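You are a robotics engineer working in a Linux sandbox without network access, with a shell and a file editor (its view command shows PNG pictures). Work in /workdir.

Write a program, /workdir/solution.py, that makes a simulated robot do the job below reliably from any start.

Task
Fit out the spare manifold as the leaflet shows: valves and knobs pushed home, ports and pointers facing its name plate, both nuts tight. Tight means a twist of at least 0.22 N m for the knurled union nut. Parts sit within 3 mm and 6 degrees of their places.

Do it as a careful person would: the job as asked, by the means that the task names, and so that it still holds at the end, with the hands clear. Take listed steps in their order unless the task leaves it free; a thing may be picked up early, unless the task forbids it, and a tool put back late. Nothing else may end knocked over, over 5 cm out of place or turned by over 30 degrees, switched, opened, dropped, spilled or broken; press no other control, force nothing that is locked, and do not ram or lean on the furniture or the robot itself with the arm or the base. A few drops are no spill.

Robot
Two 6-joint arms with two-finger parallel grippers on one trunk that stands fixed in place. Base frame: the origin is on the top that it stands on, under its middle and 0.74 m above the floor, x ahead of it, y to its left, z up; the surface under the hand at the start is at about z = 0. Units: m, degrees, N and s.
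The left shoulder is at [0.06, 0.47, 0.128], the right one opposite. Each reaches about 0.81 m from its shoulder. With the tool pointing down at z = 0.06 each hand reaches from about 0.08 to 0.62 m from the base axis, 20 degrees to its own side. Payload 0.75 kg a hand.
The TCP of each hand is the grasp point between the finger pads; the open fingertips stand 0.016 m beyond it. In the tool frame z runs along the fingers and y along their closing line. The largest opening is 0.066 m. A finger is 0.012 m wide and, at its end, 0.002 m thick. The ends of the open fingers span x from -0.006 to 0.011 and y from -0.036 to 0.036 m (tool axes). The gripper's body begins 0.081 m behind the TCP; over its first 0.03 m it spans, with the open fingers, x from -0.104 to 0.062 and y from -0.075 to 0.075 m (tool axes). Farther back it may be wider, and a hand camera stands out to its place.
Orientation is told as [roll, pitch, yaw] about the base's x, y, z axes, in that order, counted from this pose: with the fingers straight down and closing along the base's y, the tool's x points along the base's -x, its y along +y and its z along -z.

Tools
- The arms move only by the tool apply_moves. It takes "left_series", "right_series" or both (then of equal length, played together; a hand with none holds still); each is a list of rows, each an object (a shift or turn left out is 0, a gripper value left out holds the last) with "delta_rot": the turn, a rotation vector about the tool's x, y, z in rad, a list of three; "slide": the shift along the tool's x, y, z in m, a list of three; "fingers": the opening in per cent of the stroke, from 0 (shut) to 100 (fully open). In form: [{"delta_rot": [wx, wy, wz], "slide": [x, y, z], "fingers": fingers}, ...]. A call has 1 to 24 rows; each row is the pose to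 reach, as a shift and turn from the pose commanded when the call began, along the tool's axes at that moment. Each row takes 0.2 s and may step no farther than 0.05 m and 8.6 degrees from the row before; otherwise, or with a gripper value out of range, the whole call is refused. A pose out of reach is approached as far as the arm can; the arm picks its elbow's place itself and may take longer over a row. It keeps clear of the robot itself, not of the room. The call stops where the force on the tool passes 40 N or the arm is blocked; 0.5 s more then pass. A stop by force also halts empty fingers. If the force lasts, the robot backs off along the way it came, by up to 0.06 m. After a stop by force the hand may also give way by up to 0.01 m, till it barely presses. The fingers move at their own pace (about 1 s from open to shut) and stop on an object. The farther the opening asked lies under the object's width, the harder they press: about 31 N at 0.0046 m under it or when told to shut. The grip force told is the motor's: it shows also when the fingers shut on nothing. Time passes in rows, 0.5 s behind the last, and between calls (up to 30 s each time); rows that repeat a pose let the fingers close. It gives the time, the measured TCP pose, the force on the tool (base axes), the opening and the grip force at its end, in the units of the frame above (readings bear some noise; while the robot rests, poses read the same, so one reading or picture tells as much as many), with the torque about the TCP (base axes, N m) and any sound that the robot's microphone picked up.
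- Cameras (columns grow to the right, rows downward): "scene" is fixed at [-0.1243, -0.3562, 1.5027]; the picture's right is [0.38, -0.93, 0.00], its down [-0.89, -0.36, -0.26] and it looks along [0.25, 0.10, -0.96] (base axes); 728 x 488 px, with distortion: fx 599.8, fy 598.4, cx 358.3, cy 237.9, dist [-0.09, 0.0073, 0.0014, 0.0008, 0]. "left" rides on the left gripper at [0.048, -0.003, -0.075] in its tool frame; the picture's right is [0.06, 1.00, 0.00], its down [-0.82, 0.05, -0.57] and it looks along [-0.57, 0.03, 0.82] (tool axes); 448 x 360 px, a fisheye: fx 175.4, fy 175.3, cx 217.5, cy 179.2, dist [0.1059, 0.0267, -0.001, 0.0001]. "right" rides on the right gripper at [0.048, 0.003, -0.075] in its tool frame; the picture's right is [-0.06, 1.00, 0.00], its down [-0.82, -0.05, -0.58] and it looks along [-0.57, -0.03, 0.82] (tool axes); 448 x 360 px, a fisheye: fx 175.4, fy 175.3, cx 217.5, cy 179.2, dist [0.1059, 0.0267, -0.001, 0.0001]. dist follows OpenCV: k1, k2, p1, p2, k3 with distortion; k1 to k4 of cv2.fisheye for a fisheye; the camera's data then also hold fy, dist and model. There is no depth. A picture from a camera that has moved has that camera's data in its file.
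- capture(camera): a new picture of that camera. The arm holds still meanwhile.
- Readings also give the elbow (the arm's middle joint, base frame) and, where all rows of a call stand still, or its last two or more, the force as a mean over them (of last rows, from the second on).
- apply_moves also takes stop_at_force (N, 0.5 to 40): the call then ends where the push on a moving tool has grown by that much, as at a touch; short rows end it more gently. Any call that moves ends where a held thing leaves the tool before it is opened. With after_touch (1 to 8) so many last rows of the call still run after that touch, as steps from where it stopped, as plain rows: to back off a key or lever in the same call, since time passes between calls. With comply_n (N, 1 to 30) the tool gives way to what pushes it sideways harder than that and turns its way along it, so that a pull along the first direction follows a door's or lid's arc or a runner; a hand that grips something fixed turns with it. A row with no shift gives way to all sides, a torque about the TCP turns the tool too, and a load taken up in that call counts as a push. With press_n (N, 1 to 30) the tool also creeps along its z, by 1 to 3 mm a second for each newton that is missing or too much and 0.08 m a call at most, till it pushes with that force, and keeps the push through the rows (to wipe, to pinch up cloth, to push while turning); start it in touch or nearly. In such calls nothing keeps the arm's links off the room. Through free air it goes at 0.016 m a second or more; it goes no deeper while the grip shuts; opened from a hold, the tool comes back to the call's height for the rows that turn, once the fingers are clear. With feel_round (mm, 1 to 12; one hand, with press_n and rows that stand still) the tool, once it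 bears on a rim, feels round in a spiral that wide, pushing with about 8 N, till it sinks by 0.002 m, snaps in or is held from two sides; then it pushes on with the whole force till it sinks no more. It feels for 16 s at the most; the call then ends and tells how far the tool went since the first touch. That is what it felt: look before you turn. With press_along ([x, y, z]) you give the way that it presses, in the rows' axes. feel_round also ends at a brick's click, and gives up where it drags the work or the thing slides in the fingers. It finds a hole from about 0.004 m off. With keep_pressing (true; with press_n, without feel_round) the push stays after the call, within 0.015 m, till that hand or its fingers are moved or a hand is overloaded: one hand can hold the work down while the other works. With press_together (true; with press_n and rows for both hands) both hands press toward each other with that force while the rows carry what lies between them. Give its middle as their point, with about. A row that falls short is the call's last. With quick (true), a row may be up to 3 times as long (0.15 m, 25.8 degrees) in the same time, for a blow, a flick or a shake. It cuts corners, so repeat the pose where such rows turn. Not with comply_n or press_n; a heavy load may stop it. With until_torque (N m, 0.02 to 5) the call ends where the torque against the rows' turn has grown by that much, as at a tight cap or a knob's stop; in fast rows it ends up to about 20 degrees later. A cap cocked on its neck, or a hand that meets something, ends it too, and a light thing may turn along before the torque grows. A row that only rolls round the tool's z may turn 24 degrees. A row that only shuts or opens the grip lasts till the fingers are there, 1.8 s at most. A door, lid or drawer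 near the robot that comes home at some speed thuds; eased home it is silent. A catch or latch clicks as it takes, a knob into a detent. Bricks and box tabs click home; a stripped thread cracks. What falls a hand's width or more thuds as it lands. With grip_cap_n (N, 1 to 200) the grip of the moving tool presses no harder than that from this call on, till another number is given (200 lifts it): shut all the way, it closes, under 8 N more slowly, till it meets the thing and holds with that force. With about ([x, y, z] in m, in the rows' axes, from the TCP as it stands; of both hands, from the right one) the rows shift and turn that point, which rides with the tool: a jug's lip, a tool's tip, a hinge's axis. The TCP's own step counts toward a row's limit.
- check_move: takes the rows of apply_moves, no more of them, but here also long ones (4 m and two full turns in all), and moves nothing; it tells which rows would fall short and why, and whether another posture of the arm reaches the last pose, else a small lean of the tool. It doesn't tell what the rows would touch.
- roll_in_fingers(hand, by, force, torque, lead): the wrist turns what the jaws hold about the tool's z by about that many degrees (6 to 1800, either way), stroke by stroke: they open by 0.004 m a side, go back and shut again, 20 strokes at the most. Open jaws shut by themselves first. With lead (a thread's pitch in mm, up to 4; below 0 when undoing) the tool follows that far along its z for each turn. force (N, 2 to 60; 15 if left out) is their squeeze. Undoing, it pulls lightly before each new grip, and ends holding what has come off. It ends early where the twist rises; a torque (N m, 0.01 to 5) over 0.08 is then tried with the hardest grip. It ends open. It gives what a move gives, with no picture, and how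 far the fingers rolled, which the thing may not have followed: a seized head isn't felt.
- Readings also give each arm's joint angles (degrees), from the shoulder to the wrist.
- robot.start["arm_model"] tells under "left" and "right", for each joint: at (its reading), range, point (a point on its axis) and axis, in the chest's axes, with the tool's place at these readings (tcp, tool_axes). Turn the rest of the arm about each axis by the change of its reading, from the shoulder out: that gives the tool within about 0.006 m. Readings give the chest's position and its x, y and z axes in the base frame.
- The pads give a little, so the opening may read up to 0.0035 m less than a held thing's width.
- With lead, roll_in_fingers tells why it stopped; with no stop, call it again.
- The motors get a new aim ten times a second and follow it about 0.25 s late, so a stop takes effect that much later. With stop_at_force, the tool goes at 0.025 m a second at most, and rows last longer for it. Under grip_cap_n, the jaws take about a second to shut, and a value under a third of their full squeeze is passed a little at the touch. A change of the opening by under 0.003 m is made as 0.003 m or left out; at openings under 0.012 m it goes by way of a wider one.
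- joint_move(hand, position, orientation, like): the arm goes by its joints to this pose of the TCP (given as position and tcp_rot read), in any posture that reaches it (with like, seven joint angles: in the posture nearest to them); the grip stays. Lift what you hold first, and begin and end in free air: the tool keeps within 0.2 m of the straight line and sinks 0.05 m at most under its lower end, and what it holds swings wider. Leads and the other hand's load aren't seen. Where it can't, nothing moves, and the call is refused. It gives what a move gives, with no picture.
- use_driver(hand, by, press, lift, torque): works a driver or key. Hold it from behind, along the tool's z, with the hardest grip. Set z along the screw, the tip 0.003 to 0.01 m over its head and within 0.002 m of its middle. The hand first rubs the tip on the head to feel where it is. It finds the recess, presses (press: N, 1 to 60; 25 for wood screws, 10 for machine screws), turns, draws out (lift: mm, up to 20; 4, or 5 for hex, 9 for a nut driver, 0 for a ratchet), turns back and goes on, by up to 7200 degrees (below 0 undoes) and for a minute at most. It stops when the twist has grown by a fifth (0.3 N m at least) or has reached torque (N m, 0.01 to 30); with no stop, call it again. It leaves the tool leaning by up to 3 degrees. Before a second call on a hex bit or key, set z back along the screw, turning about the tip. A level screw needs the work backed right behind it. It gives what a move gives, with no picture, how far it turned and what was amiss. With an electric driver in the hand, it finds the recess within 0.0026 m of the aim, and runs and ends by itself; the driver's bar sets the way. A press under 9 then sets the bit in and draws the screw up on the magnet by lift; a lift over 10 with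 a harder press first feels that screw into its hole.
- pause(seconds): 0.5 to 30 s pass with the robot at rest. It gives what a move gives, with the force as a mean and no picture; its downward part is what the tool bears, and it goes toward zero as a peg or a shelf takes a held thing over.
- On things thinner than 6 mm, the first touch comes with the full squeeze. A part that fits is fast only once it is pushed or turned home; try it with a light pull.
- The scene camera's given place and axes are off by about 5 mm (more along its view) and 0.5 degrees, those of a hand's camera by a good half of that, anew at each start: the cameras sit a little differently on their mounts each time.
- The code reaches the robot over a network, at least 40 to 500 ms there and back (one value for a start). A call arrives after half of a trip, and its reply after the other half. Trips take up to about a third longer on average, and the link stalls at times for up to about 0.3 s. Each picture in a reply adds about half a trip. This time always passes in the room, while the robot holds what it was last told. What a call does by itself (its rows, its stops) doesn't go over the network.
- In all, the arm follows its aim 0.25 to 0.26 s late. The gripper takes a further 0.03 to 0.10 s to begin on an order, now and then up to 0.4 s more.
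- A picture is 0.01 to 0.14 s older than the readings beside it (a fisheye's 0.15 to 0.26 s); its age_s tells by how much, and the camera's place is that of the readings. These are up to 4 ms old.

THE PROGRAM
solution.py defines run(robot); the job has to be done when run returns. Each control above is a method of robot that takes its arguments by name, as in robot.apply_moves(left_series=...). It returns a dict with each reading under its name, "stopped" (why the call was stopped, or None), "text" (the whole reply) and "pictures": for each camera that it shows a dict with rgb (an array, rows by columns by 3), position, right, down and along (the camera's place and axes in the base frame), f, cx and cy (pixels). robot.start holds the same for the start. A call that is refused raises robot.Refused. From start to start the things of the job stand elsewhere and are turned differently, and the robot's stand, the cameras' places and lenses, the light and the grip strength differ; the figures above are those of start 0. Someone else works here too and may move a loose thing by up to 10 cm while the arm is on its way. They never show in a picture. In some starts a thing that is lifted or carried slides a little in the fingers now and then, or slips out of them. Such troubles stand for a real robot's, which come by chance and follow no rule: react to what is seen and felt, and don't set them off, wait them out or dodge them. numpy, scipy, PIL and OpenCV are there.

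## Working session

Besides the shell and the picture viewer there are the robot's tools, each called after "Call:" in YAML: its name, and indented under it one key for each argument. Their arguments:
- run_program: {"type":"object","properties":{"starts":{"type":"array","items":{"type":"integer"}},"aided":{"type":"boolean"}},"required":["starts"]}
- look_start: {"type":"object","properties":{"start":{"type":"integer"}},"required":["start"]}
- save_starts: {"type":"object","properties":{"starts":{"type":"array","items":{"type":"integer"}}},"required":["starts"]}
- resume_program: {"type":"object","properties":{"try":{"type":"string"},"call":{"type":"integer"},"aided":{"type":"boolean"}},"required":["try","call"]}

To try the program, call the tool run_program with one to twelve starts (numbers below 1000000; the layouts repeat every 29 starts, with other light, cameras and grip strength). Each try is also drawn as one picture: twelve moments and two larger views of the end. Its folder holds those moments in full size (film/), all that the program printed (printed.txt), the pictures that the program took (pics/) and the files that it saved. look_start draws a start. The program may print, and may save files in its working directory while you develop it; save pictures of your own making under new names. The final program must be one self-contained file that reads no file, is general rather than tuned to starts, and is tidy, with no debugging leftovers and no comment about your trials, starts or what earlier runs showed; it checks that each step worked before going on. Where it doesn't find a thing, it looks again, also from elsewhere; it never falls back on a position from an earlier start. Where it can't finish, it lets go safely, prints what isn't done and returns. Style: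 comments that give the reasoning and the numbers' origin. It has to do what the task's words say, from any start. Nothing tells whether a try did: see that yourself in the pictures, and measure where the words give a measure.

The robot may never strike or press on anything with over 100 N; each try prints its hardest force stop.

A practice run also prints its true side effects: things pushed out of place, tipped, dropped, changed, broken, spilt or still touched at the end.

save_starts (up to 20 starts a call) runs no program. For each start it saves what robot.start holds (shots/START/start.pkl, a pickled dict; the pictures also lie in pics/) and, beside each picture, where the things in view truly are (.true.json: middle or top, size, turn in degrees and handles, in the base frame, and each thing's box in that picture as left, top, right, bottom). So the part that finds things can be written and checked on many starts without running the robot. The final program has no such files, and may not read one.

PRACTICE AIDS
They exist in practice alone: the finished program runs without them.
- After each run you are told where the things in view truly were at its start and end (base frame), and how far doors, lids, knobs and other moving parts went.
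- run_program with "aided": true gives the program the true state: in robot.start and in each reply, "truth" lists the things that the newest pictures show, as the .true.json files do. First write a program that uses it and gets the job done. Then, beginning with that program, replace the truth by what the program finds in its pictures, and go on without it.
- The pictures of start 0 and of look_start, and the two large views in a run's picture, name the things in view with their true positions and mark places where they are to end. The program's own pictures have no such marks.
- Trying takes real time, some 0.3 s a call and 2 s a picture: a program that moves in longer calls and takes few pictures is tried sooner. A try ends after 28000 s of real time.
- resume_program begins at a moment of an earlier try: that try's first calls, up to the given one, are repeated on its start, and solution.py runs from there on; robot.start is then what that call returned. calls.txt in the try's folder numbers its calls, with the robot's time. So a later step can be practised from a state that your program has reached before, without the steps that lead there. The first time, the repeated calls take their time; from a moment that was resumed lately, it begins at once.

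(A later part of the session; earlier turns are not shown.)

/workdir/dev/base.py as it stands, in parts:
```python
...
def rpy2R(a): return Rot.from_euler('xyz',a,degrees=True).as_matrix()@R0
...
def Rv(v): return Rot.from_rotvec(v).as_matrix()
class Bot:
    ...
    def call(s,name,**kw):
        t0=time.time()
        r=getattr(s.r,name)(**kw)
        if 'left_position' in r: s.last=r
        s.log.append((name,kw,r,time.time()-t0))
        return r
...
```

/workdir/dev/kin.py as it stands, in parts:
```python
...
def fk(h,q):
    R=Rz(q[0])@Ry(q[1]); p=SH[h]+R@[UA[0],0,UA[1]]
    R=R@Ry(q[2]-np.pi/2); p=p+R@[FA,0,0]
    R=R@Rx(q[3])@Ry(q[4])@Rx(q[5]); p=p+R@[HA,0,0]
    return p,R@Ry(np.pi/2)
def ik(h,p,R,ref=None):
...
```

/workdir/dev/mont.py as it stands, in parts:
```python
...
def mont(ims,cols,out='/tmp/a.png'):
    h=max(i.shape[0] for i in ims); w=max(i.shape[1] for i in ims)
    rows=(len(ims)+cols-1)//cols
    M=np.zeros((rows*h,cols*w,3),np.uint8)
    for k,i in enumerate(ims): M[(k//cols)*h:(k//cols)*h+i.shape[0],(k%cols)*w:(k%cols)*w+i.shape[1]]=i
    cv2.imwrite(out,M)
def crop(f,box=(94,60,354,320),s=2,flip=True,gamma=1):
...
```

```bash
cd /workdir; python3 - <<'E'
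import sys,pickle; sys.path.insert(0,'dev')
from kin import *; from base import *
np.set_printoptions(precision=2,suppress=True,linewidth=200)
for st in (0,3):
    C=pickle.load(open(f'runs/005_start{st}/cl.pkl','rb'))
    q0=C[2][2]
    for i,(n,h,q,r) in enumerate(C):
        if st==3 and not(i<41 and i%3==0): continue
        if i>62: break
        qm=ik(h,np.array(r[h+'_position']),rpy2R(r[h+'_tcp_rot']))
        print(i,h[0],'%.1f'%np.degrees(q-q0)[0],np.degrees(qm-q0) if i<41 else '','lag',np.degrees(q-qm),r[h+'_contact_force'] if i%4==0 else '')
E
```

```text
0 l -62.0 [-61.06 -31.28  16.53  -1.02  15.45  -1.49] lag [-0.97 -0.65 -0.25  1.02  0.2  -0.54] [8.2, -1.5, 7.1]
1 r -64.4 [-64.71 -30.97  16.03   0.63  15.29 -64.57] lag [ 0.32 -0.76  0.09 -0.63  0.33  0.18] 
2 r 0.0 [ 0.15 -0.39  0.33 -0.17  0.38  0.15] lag [-0.15  0.39 -0.33  0.17 -0.38 -0.15] 
3 r 0.1 [ 0.3  -0.13  0.12 -0.22  0.01  0.3 ] lag [-0.2   0.23 -0.02  0.32  0.09 -0.2 ] 
4 r 0.2 [ 0.32 -0.1   0.12 -0.22 -0.02  0.33] lag [-0.12  0.3   0.08  0.42  0.22 -0.13] [1.6, 2.4, 4.5]
5 r -0.0 [ 0.33 -0.08  0.11 -0.31  0.02  0.34] lag [-0.33  0.08 -0.11  0.31 -0.02 -0.34] 
6 r -0.2 [ 0.14 -0.16  0.18 -0.58 -0.06  0.16] lag [-0.34 -0.04 -0.38  0.38 -0.14 -0.36] 
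7 r -0.4 [-0.18 -0.11 -0.34 -0.63 -0.12 -0.16] lag [-0.22 -0.29 -0.06  0.23 -0.28 -0.24] 
8 r -0.6 [-0.34 -0.1  -0.38 -0.77 -0.36 -0.31] lag [-0.26 -0.5  -0.22  0.17 -0.24 -0.29] [-0.1, -0.7, -0.4]
9 r -0.8 [-0.59 -0.11 -0.78 -0.99 -0.4  -0.55] lag [-0.21 -0.69 -0.02  0.19 -0.4  -0.25] 
10 r -1.0 [-0.67 -0.14 -0.82 -1.21 -0.56 -0.52] lag [-0.33 -0.86 -0.18  0.21 -0.44 -0.48] 
11 r -1.2 [-0.95 -0.11 -0.9  -1.29 -0.91 -0.79] lag [-0.25 -1.09 -0.3   0.09 -0.29 -0.41] 
12 r -1.4 [-1.2  -0.12 -0.95 -1.51 -1.31 -1.03] lag [-0.2  -1.28 -0.45  0.11 -0.09 -0.37] [1.9, 2.4, -3.3]
13 r -1.6 [-1.36 -0.15 -1.2  -1.81 -1.44 -1.08] lag [-0.24 -1.45 -0.4   0.21 -0.16 -0.52] 
14 r -1.8 [-1.53 -0.27 -1.51 -2.15 -1.52 -1.34] lag [-0.27 -1.53 -0.29  0.35 -0.28 -0.46] 
15 r -2.0 [-1.9  -0.53 -1.61 -2.08 -1.74 -1.72] lag [-0.1  -1.47 -0.39  0.08 -0.26 -0.28] 
16 r -2.2 [-1.94 -0.58 -1.77 -2.34 -1.85 -1.75] lag [-0.26 -1.62 -0.43  0.14 -0.35 -0.45] [-0.1, 1.2, -5.5]
17 r -2.4 [-2.17 -1.11 -1.83 -2.48 -2.3  -1.89] lag [-0.23 -1.29 -0.57  0.08 -0.1  -0.51] 
18 r -2.6 [-2.33 -1.06 -2.42 -2.68 -2.23 -2.05] lag [-0.27 -1.54 -0.18  0.08 -0.37 -0.55] 
19 r -2.4 [-2.3  -1.11 -2.38 -2.72 -2.53 -2.02] lag [-0.1  -1.29 -0.02  0.32  0.13 -0.38] 
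20 r -2.2 [-1.99 -1.14 -2.34 -2.65 -2.57 -1.82] lag [-0.21 -1.06  0.14  0.45  0.37 -0.38] [6.7, 8.1, 2.1]
21 r -2.0 [-1.82 -1.11 -2.35 -2.54 -2.31 -1.66] lag [-0.18 -0.89  0.35  0.54  0.31 -0.34] 
22 r -1.8 [-1.68 -1.17 -2.27 -2.24 -2.14 -1.55] lag [-0.12 -0.63  0.47  0.44  0.34 -0.25] 
23 r -1.6 [-1.63 -1.12 -2.14 -1.98 -1.78 -1.6 ] lag [ 0.03 -0.48  0.54  0.38  0.18  0.  ] 
24 r -1.4 [-1.47 -1.13 -1.68 -1.73 -1.68 -1.43] lag [ 0.07 -0.27  0.28  0.33  0.28  0.03] [3.6, 3.6, 1.6]
25 r -1.2 [-1.36 -1.14 -1.45 -1.47 -1.59 -1.34] lag [ 0.16 -0.06  0.25  0.27  0.39  0.14] 
26 r -1.0 [-0.89 -1.16 -1.09 -1.51 -1.46 -0.86] lag [-0.11  0.16  0.09  0.51  0.46 -0.14] 
27 r -0.8 [-0.77 -1.18 -0.91 -1.25 -1.09 -0.74] lag [-0.03  0.38  0.11  0.45  0.29 -0.06] 
28 r -0.6 [-0.52 -0.98 -0.92 -1.13 -0.77 -0.49] lag [-0.08  0.38  0.32  0.53  0.17 -0.11] [-0.3, -1.6, 1.5]
29 r -0.4 [-0.22 -0.81 -0.86 -1.04 -0.6  -0.29] lag [-0.18  0.41  0.46  0.64  0.2  -0.11] 
30 r -0.2 [ 0.07 -0.63 -0.69 -0.83 -0.5  -0.  ] lag [-0.27  0.43  0.49  0.63  0.3  -0.2 ] 
31 r -0.0 [ 0.24 -0.55 -0.41 -0.64 -0.28  0.16] lag [-0.24  0.55  0.41  0.64  0.28 -0.16] 
32 r 0.2 [ 0.32 -0.42 -0.28 -0.41 -0.1   0.14] lag [-0.12  0.62  0.48  0.61  0.3   0.06] [1.6, 1.3, 4.2]
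33 r -1.3 [-0.67 -0.36 -1.03 -1.2  -0.8  -0.83] lag [-0.63 -0.94 -0.27 -0.1  -0.5  -0.47] 
34 r -1.3 [-0.76 -0.34 -1.15 -1.24 -0.79 -0.92] lag [-0.54 -0.96 -0.15 -0.06 -0.51 -0.38] 
35 r 0.2 [ 0.35 -0.33 -0.4  -0.28 -0.03  0.16] lag [-0.15  0.53  0.6   0.48  0.23  0.04] 
36 r 0.2 [ 0.41 -0.42 -0.24 -0.14  0.17  0.31] lag [-0.21  0.62  0.44  0.34  0.03 -0.11] [1.0, 0.6, 3.4]
37 r -0.5 [-0.01 -0.28 -0.45 -0.72  0.2  -0.09] lag [-0.49 -0.22 -0.05  0.22 -0.7  -0.41] 
38 r -1.2 [-0.96 -0.3  -0.99 -1.29 -0.64 -1.02] lag [-0.24 -0.9  -0.21  0.09 -0.56 -0.18] 
39 r -1.3 [-1.12 -0.28 -1.08 -1.32 -0.89 -1.17] lag [-0.18 -1.02 -0.22  0.02 -0.41 -0.13] 
40 r -1.4 [-1.11 -0.33 -1.19 -1.72 -1.09 -1.14] lag [-0.29 -1.07 -0.21  0.32 -0.31 -0.26] [1.1, 3.9, -1.1]
41 r 10.0  lag [ 0.   -0.79  0.31  0.44 -0.3  -0.41] 
42 r -10.8  lag [-0.48  0.66 -0.63  0.73  0.45 -0.53] 
43 r 2.2  lag [ 0.    0.43 -0.64  0.59  0.17  0.08] 
44 r -20.7  lag [ 0.06 -1.09  0.23 -0.05  0.4   0.14] [9.7, 7.5, 3.2]
45 r 6.1  lag [-0.31  0.67 -1.19  0.6   0.11 -0.23] 
46 r -16.0  lag [-0.15 -1.12  0.24  0.31  0.27  0.09] 
47 r -4.2  lag [-0.05  0.42 -0.6   0.2   0.32 -0.7 ] 
48 r 13.8  lag [-0.25  0.05  0.03  0.51 -0.09  0.36] [-7.1, -22.3, -9.1]
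49 r -3.6  lag [-0.2  -0.74  0.33  0.41 -0.53 -0.21] 
50 r -16.3  lag [-0.06  0.6  -0.55  0.27  0.22  0.12] 
51 r -19.1  lag [-0.05 -1.36  0.47  0.42 -0.44 -0.14] 
52 r -16.7  lag [ 0.18 -1.13 -0.66 -0.23  0.31  0.14] [0.0, 0.1, -6.7]
53 r -8.7  lag [ 0.16  0.07  0.11  0.4  -0.01 -0.06] 
54 r -21.9  lag [-0.04 -1.95  0.94 -0.11 -0.43  0.4 ] 
55 r -64.4  lag [ 0.41 -1.07  0.13 -0.79 -0.02  0.23] 
56 r -64.4  lag [ 0.61 -0.96  0.01 -0.79 -0.02  0.43] [6.8, -0.5, 5.7]
57 r -64.4  lag [ 0.69 -0.82 -0.16 -0.75  0.29  0.53] 
58 r -64.4  lag [ 0.8  -0.76 -0.22 -0.75  0.28  0.63] 
59 r -64.4  lag [ 0.8  -0.75 -0.19 -0.75  0.24  0.63] 
60 r -64.4  lag [ 0.83 -0.73 -0.18 -0.75  0.22  0.56] [4.9, -1.0, 2.9]
61 l -114.5  lag [-0.35  0.94 -0.48  0.22 -0.46 -0.26] 
62 l -104.0  lag [ 0.01  0.96 -0.7   0.12 -0.12  0.16] 
0 l -62.0 [-60.63 -31.41  15.99  -1.01  15.68  -1.07] lag [-1.39 -0.52  0.29  1.01 -0.03 -0.96] [8.3, -1.2, 4.9]
3 r 0.1 [ 0.08 -0.14 -0.57 -0.09  0.53  0.18] lag [ 0.02  0.24  0.67  0.19 -0.43 -0.08] 
6 r -0.2 [ 0.04 -0.09 -0.43 -0.32  0.35  0.15] lag [-0.24 -0.11  0.23  0.12 -0.55 -0.35] 
9 r -0.8 [-0.56 -0.17 -0.56 -0.9  -0.39 -0.43] lag [-0.24 -0.63 -0.24  0.1  -0.41 -0.37] 
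12 r -1.4 [-1.14 -0.17 -1.15 -1.5  -1.07 -1.28] lag [-0.26 -1.23 -0.25  0.1  -0.33 -0.12] [2.0, 4.2, -1.7]
15 r -2.0 [-1.75 -0.7  -1.12 -1.72 -2.01 -1.68] lag [-0.25 -1.3  -0.88 -0.28  0.01 -0.32] 
18 r -2.6 [-2.41 -1.33 -1.95 -2.39 -2.56 -2.25] lag [-0.19 -1.27 -0.65 -0.21 -0.04 -0.35] 
21 r -2.0 [-2.17 -1.38 -2.06 -2.36 -2.3  -2.12] lag [ 0.17 -0.62  0.06  0.36  0.3   0.12] 
24 r -1.4 [-1.51 -1.35 -1.78 -1.72 -1.81 -1.49] lag [ 0.11 -0.05  0.38  0.32  0.41  0.09] [4.1, 5.4, 4.9]
27 r -0.8 [-0.86 -1.22 -1.37 -1.06 -0.9  -0.96] lag [0.06 0.42 0.57 0.26 0.1  0.16] 
30 r -0.2 [-0.26 -0.81 -0.31 -0.72 -0.53 -0.43] lag [0.06 0.61 0.11 0.52 0.33 0.23] 
33 r -1.3 [-1.14  0.04 -0.87 -1.1  -0.97 -1.2 ] lag [-0.16 -1.34 -0.43 -0.2  -0.33 -0.1 ] 
36 r 0.2 [ 0.19  0.04 -0.63 -0.27  0.28  0.2 ] lag [ 0.01  0.16  0.83  0.47 -0.08  0.  ] [1.2, 1.8, 3.3]
39 r -1.3 [-1.11  0.02 -1.03 -1.11 -1.01 -1.07] lag [-0.19 -1.32 -0.27 -0.19 -0.29 -0.23] 
```

```bash
cd /workdir; cat >> dev/kin.py <<'E'
def jac(h,q):
    p,R=fk(h,q); J=np.zeros((6,6))
    for i in range(6):
        d=np.zeros(6); d[i]=1e-6; p2,R2=fk(h,q+d); J[:3,i]=(p2-p)/1e-6; J[3:,i]=Rot.from_matrix(R2@R.T).as_rotvec()/1e-6
    return J
E
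python3 - <<'E'
import sys,pickle; sys.path.insert(0,'dev')
from kin import *; from base import *
np.set_printoptions(precision=2,suppress=True,linewidth=200)
for st in (0,1,3):
  L=pickle.load(open(f'runs/005_start{st}/log.pkl','rb'))
  for h in ('right','left'):
   for hyp in (0,1,2):
    last=L[0][2]; P=lambda r:(np.array(r[h+'_position']),rpy2R(r[h+'_tcp_rot']))
    pc,Rc=P(last); lag=[];tau=[]
    for n,k,r,t in L[1:]:
        if n!='apply_moves': continue
        if h+'_series' in k:
            row=k[h+'_series'][-1]; A=Rc if hyp==0 else P(last)[1]
            pc=pc+A@row['slide']; Rc=Rv(A@row['delta_rot'])@Rc if hyp<2 else Rc@Rv(row['delta_rot'])
            qm=ik(h,*P(r)); qc=ik(h,pc,Rc)
            if qc is not None:
              lag.append(np.degrees(qc-qm)); tau.append(jac(h,qm).T@np.r_[r[h+'_contact_force'],r[h+'_ft_torque']])
        last=r
    lag=np.array(lag);tau=np.array(tau)
    o=[]
    for i in range(6):
        A=np.c_[tau[:,i],np.ones(len(tau))]; x=np.linalg.lstsq(A,lag[:,i],rcond=None)[0]; o.append([x[0],x[1],(lag[:,i]-A@x).std()])
    o=np.array(o); print(st,h,hyp,'slope',o[:,0],'off',o[:,1],'res',o[:,2],'tau sd',tau.std(0))
E
```

```text
0 right 0 slope [ 0.02 -0.26 -0.1  -0.79 -0.05 -1.46] off [-0.08 -0.36 -0.03  0.19 -0.01 -0.13] res [0.31 0.64 0.28 0.35 0.3  0.31] tau sd [0.37 1.3  2.65 0.22 1.65 0.03]
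0 right 1 slope [-0.16 -0.28 -0.08 -0.39 -0.05  0.21] off [-0.13 -0.08 -1.4   0.46  1.1  -0.22] res [0.29 0.81 0.99 0.6  0.83 0.63] tau sd [0.37 1.3  2.65 0.22 1.65 0.03]
0 right 2 slope [ 0.01 -0.26 -0.08 -0.89 -0.04 -0.76] off [ 0.04 -0.1  -1.4   0.2   1.09  0.01] res [0.36 0.71 0.85 0.35 0.59 0.4 ] tau sd [0.37 1.3  2.65 0.22 1.65 0.03]
0 left 0 slope [-0.15  0.59 -0.04 -0.76  0.03 -3.62] off [-0.62 -0.51 -0.08  0.43 -0.06 -0.45] res [0.76 0.67 0.47 0.5  0.33 0.57] tau sd [0.64 0.84 3.27 0.21 2.27 0.03]
0 left 1 slope [ -0.25   2.41  -0.68  -2.85   0.8  -11.55] off [-1.37 -1.23 -1.66  1.66  0.56 -0.88] res [1.95 1.39 2.94 2.01 2.34 1.59] tau sd [0.64 0.84 3.27 0.21 2.27 0.03]
0 left 2 slope [-0.12  1.03 -0.3  -0.81  0.28 -4.96] off [-0.48 -0.36 -1.22  0.42  0.59 -0.35] res [0.73 0.69 0.85 0.51 0.68 0.63] tau sd [0.64 0.84 3.27 0.21 2.27 0.03]
1 right 0 slope [-0.1  -0.29 -0.07 -0.75 -0.06 -3.26] off [ 0.15  0.17 -0.28 -0.05  0.1   0.16] res [0.51 0.7  0.3  0.4  0.25 0.44] tau sd [0.34 1.13 2.61 0.21 1.63 0.03]
1 right 1 slope [-0.1  -0.25 -0.12 -0.79  0.   -2.35] off [ 0.13  0.72 -2.94  0.22  2.31  0.06] res [0.42 0.87 0.93 0.45 0.75 0.64] tau sd [0.34 1.13 2.61 0.21 1.63 0.03]
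1 right 2 slope [-0.06 -0.23 -0.13 -0.94  0.04 -4.13] off [ 0.28  0.63 -2.85 -0.03  2.18  0.32] res [0.58 0.83 0.76 0.41 0.53 0.64] tau sd [0.34 1.13 2.61 0.21 1.63 0.03]
1 left 0 slope [-0.01  0.52 -0.03 -1.02 -0.   -1.29] off [-0.07 -0.74  0.05 -0.19 -0.05  0.01] res [0.34 0.58 0.33 0.48 0.23 0.35] tau sd [0.69 0.83 3.26 0.2  2.27 0.03]
1 left 1 slope [ 0.04  1.43 -0.36 -2.51  0.44 -3.63] off [-0.95 -1.13 -0.71  1.03  0.14 -0.41] res [1.54 1.03 1.72 1.89 1.67 1.3 ] tau sd [0.69 0.83 3.26 0.2  2.27 0.03]
1 left 2 slope [-0.01  0.72 -0.15 -1.1   0.12 -1.27] off [-0.13 -0.64 -0.44 -0.19  0.18 -0.06] res [0.42 0.55 0.41 0.48 0.33 0.42] tau sd [0.69 0.83 3.26 0.2  2.27 0.03]
3 right 0 slope [-0.17 -0.27 -0.11 -0.8  -0.03 -3.21] off [ 0.07 -0.28 -0.04 -0.01 -0.02 -0.  ] res [0.34 0.57 0.46 0.37 0.35 0.3 ] tau sd [0.39 1.28 2.63 0.22 1.59 0.03]
3 right 1 slope [-0.16 -0.23 -0.12 -0.82  0.01 -3.78] off [-0.15  0.27 -2.08  0.35  1.56 -0.17] res [0.35 0.82 1.13 0.53 0.91 0.62] tau sd [0.39 1.28 2.63 0.22 1.59 0.03]
3 right 2 slope [-0.17 -0.22 -0.14 -0.95  0.05 -2.76] off [ 0.06  0.2  -2.03  0.01  1.47  0.01] res [0.43 0.71 1.   0.37 0.71 0.45] tau sd [0.39 1.28 2.63 0.22 1.59 0.03]
3 left 0 slope [-0.07  0.61 -0.05 -1.38  0.03 -5.02] off [-0.3  -0.54  0.01  0.18 -0.12 -0.17] res [0.53 0.73 0.39 0.48 0.16 0.41] tau sd [0.82 0.89 3.39 0.17 2.39 0.04]
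3 left 1 slope [-0.32  1.98 -0.57 -5.75  0.65 -2.18] off [-1.57 -1.09 -1.39  1.68  0.23 -0.98] res [1.94 1.39 2.34 1.97 2.42 1.43] tau sd [0.73 0.85 3.36 0.17 2.31 0.04]
3 left 2 slope [-0.06  1.19 -0.37 -1.39  0.31 -3.93] off [-0.33 -0.28 -1.57  0.18  0.75 -0.23] res [0.64 0.71 1.07 0.51 0.69 0.65] tau sd [0.82 0.89 3.39 0.17 2.39 0.04]
```

```bash
cd /workdir
cat > dev/cam.py <<'E'
import numpy as np, cv2
class View:
    def __init__(s,pic):
        s.rgb=pic['rgb']; s.p=np.array(pic['position'],float)
        U,_,V=np.linalg.svd(np.array([pic['right'],pic['down'],pic['along']],float).T); s.R=U@V
        s.f=np.array([pic['f'],pic['fy']]); s.c=np.array([pic['cx'],pic['cy']]); s.d=np.array(pic['dist'],float); s.fish=pic['model']=='fisheye'
    def pix(s,X):
        x,y,z=X[...,0],X[...,1],X[...,2]; d=s.d
        if s.fish:
            r=np.maximum(np.hypot(x,y),1e-9); t=np.arctan2(r,z); u=t*t
            k=t*(1+u*(d[0]+u*(d[1]+u*(d[2]+u*d[3]))))/r; a,b=x*k,y*k
        else:
            x=x/z;y=y/z;u=x*x+y*y;k=1+u*(d[0]+u*(d[1]+u*d[4]))
            a=x*k+2*d[2]*x*y+d[3]*(u+2*x*x); b=y*k+d[2]*(u+2*y*y)+2*d[3]*x*y
        return np.stack([a,b],-1)*s.f+s.c
    def proj(s,P): return s.pix((np.asarray(P)-s.p)@s.R)
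    def ray(s,uv):
        m=(np.asarray(uv,float)-s.c)/s.f; d=s.d
        if s.fish:
            r=np.maximum(np.linalg.norm(m,axis=-1),1e-9); t=r.copy()
            for _ in range(8):
                u=t*t; t=t-(t*(1+u*(d[0]+u*(d[1]+u*(d[2]+u*d[3]))))-r)/(1+u*(3*d[0]+u*(5*d[1]+u*(7*d[2]+u*9*d[3]))))
            return np.concatenate([m*(np.sin(t)/r)[...,None],np.cos(t)[...,None]],-1)
        X=np.concatenate([m,np.ones(m.shape[:-1]+(1,))],-1)
        for _ in range(8): X[...,:2]+=m-(s.pix(X)-s.c)/s.f
        return X/np.linalg.norm(X,axis=-1,keepdims=True)
    def ortho(s,x0,x1,y0,y1,z,res):
        xs=np.arange(x1,x0,-res); ys=np.arange(y1,y0,-res); X,Y=np.meshgrid(xs,ys,indexing='ij')
        uv=s.proj(np.stack([X,Y,0*X+z],-1)).astype(np.float32)
        return cv2.remap(s.rgb,uv[...,0],uv[...,1],cv2.INTER_CUBIC)
E
python3 - <<'E'
import sys,pickle; sys.path.insert(0,'dev')
from cam import *; from mont import *
L=pickle.load(open('runs/005_start1/log.pkl','rb'))
v=View([r for n,k,r,t in L if n=='capture'][0]['pictures']['scene'])
ims=[]
for z in (0.005,0.085):
    o=v.ortho(0.2,0.37,-0.25,0.22,z,0.000333)[...,::-1].copy()
    for y in np.arange(-0.24,0.22,0.02): u=int((0.22-y)/0.000333); cv2.line(o,(u,0),(u,15),(0,0,255)); cv2.putText(o,'%d'%round(y*1000),(u-12,28),0,0.4,(0,0,255))
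    for x in np.arange(0.21,0.37,0.01): u=int((0.37-x)/0.000333); cv2.line(o,(0,u),(15,u),(0,0,255)); cv2.putText(o,'%d'%round(x*1000),(16,u+4),0,0.4,(0,0,255))
    ims.append(o)
mont(ims,1)
F=sorted(glob.glob('runs/005_start1/pics/*_right.png'))[1:]
mont([crop(f,(0,0,448,360),0.85) for f in F[:9]+F[14:19:2]],4,'/tmp/b.png')
E
```

```text
(no output)
```

View /tmp/a.png

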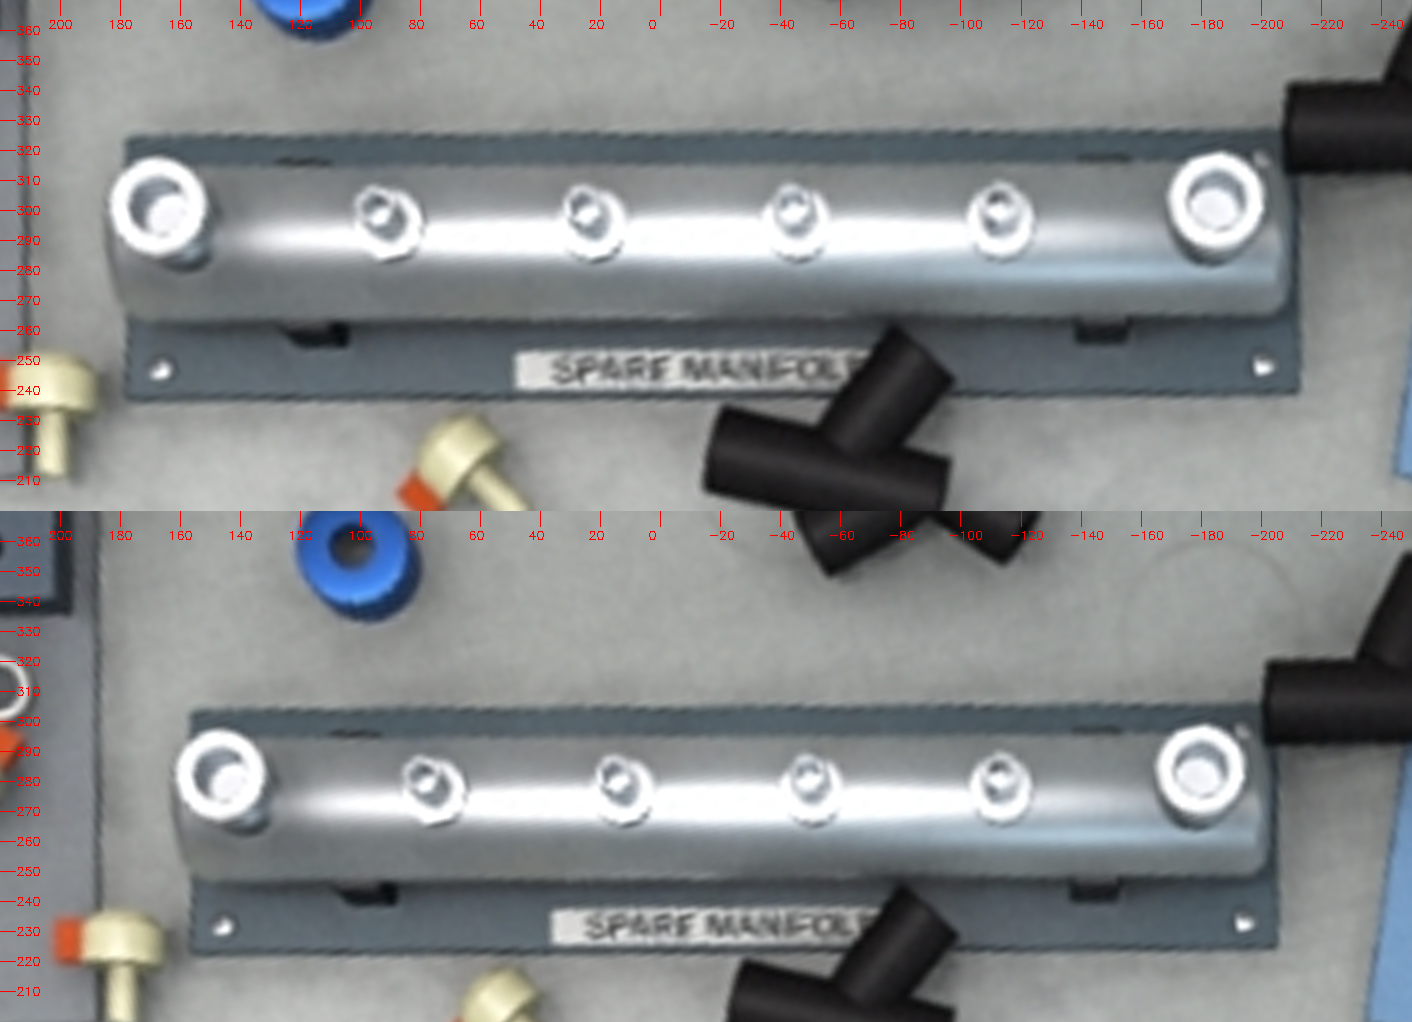

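View /tmp/b.png

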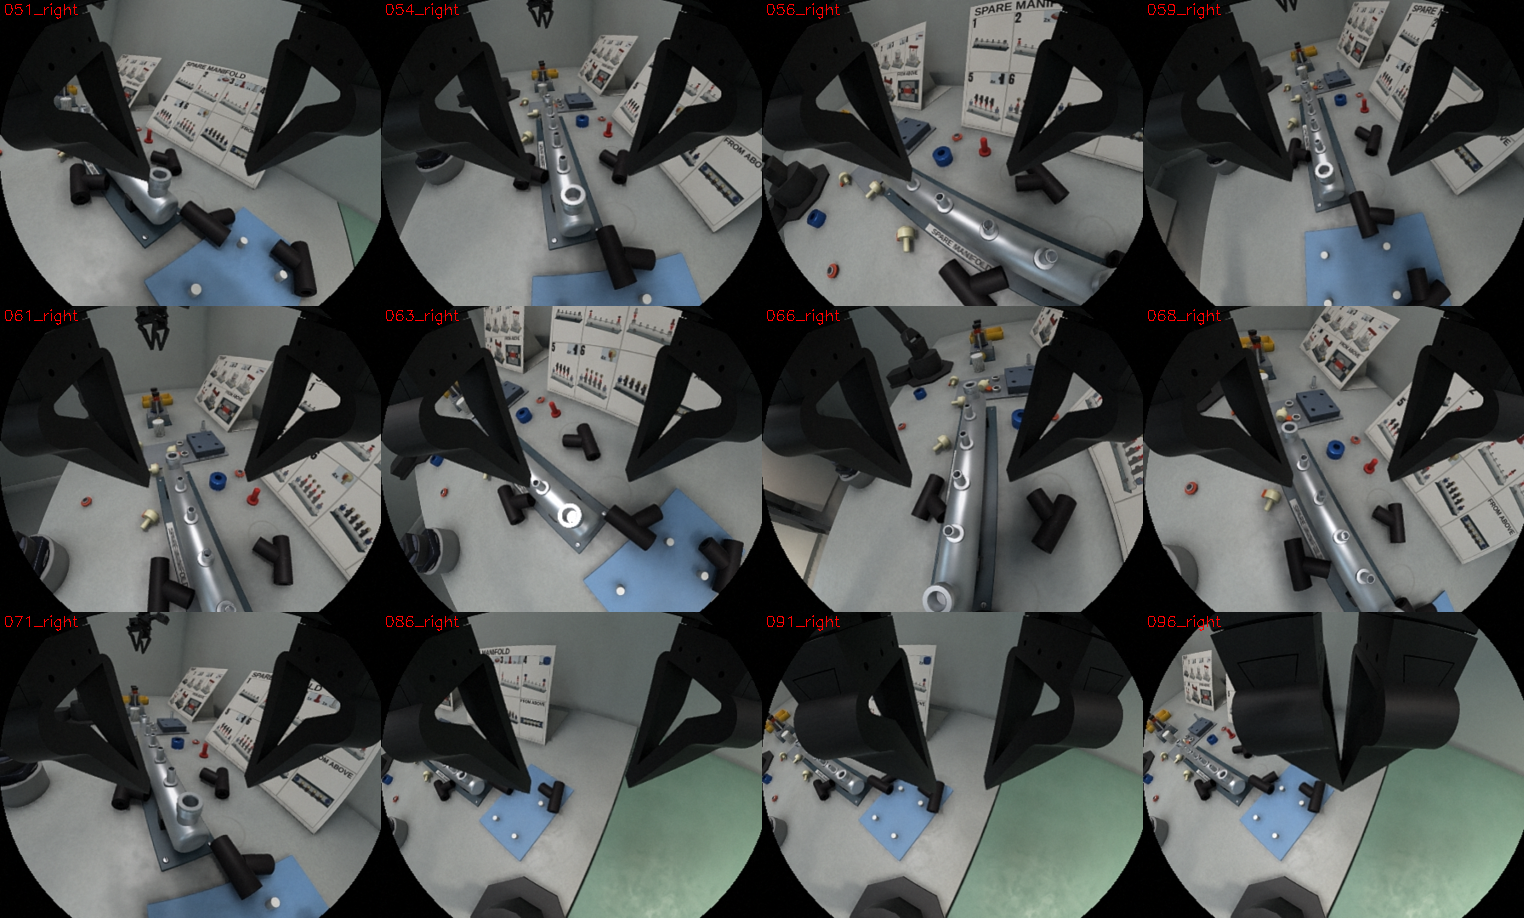

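```bash
cd /workdir; python3 - <<'E'
import sys,pickle; sys.path.insert(0,'dev')
from cam import *; from mont import *
L=pickle.load(open('runs/005_start1/log.pkl','rb'))
P=[];last=None
for n,k,r,t in L:
    if 'right_width' in r: last=r
    if n=='capture' and k['camera']=='right': P.append((last['right_width'],r['pictures']['right']['rgb']))
print([p[0] for p in P])
op=np.mean([p[1] for p in P[:15]],0).astype(np.uint8)
ims=[]
for im in (op,P[16][1],P[18][1]):
    o=(255*np.clip(im/160.,0,1)**0.5).astype(np.uint8)[130:360,200:448,::-1]
    o=cv2.resize(o,None,fx=3,fy=3,interpolation=cv2.INTER_CUBIC)
    for u in range(200,448,20):
        for v in range(140,360,20): cv2.circle(o,((u-200)*3+1,(v-130)*3+1),1,(0,0,255),-1)
        cv2.putText(o,str(u),((u-200)*3-10,12),0,0.4,(0,0,255))
    for v in range(140,360,20): cv2.putText(o,str(v),(0,(v-130)*3+5),0,0.4,(0,0,255))
    ims.append(o)
o=(255*np.clip(op/160.,0,1)**0.5).astype(np.uint8)[135:175,255:300,::-1]; ims.append(cv2.resize(o,None,fx=16,fy=16,interpolation=cv2.INTER_CUBIC))
mont(ims,2)
E
```

```text
[0.0659, 0.0659, 0.0659, 0.0659, 0.0659, 0.0659, 0.0659, 0.0659, 0.0659, 0.0659, 0.0659, 0.0659, 0.0659, 0.0659, 0.0659, 0.0499, 0.033, 0.017, 0.0]
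```

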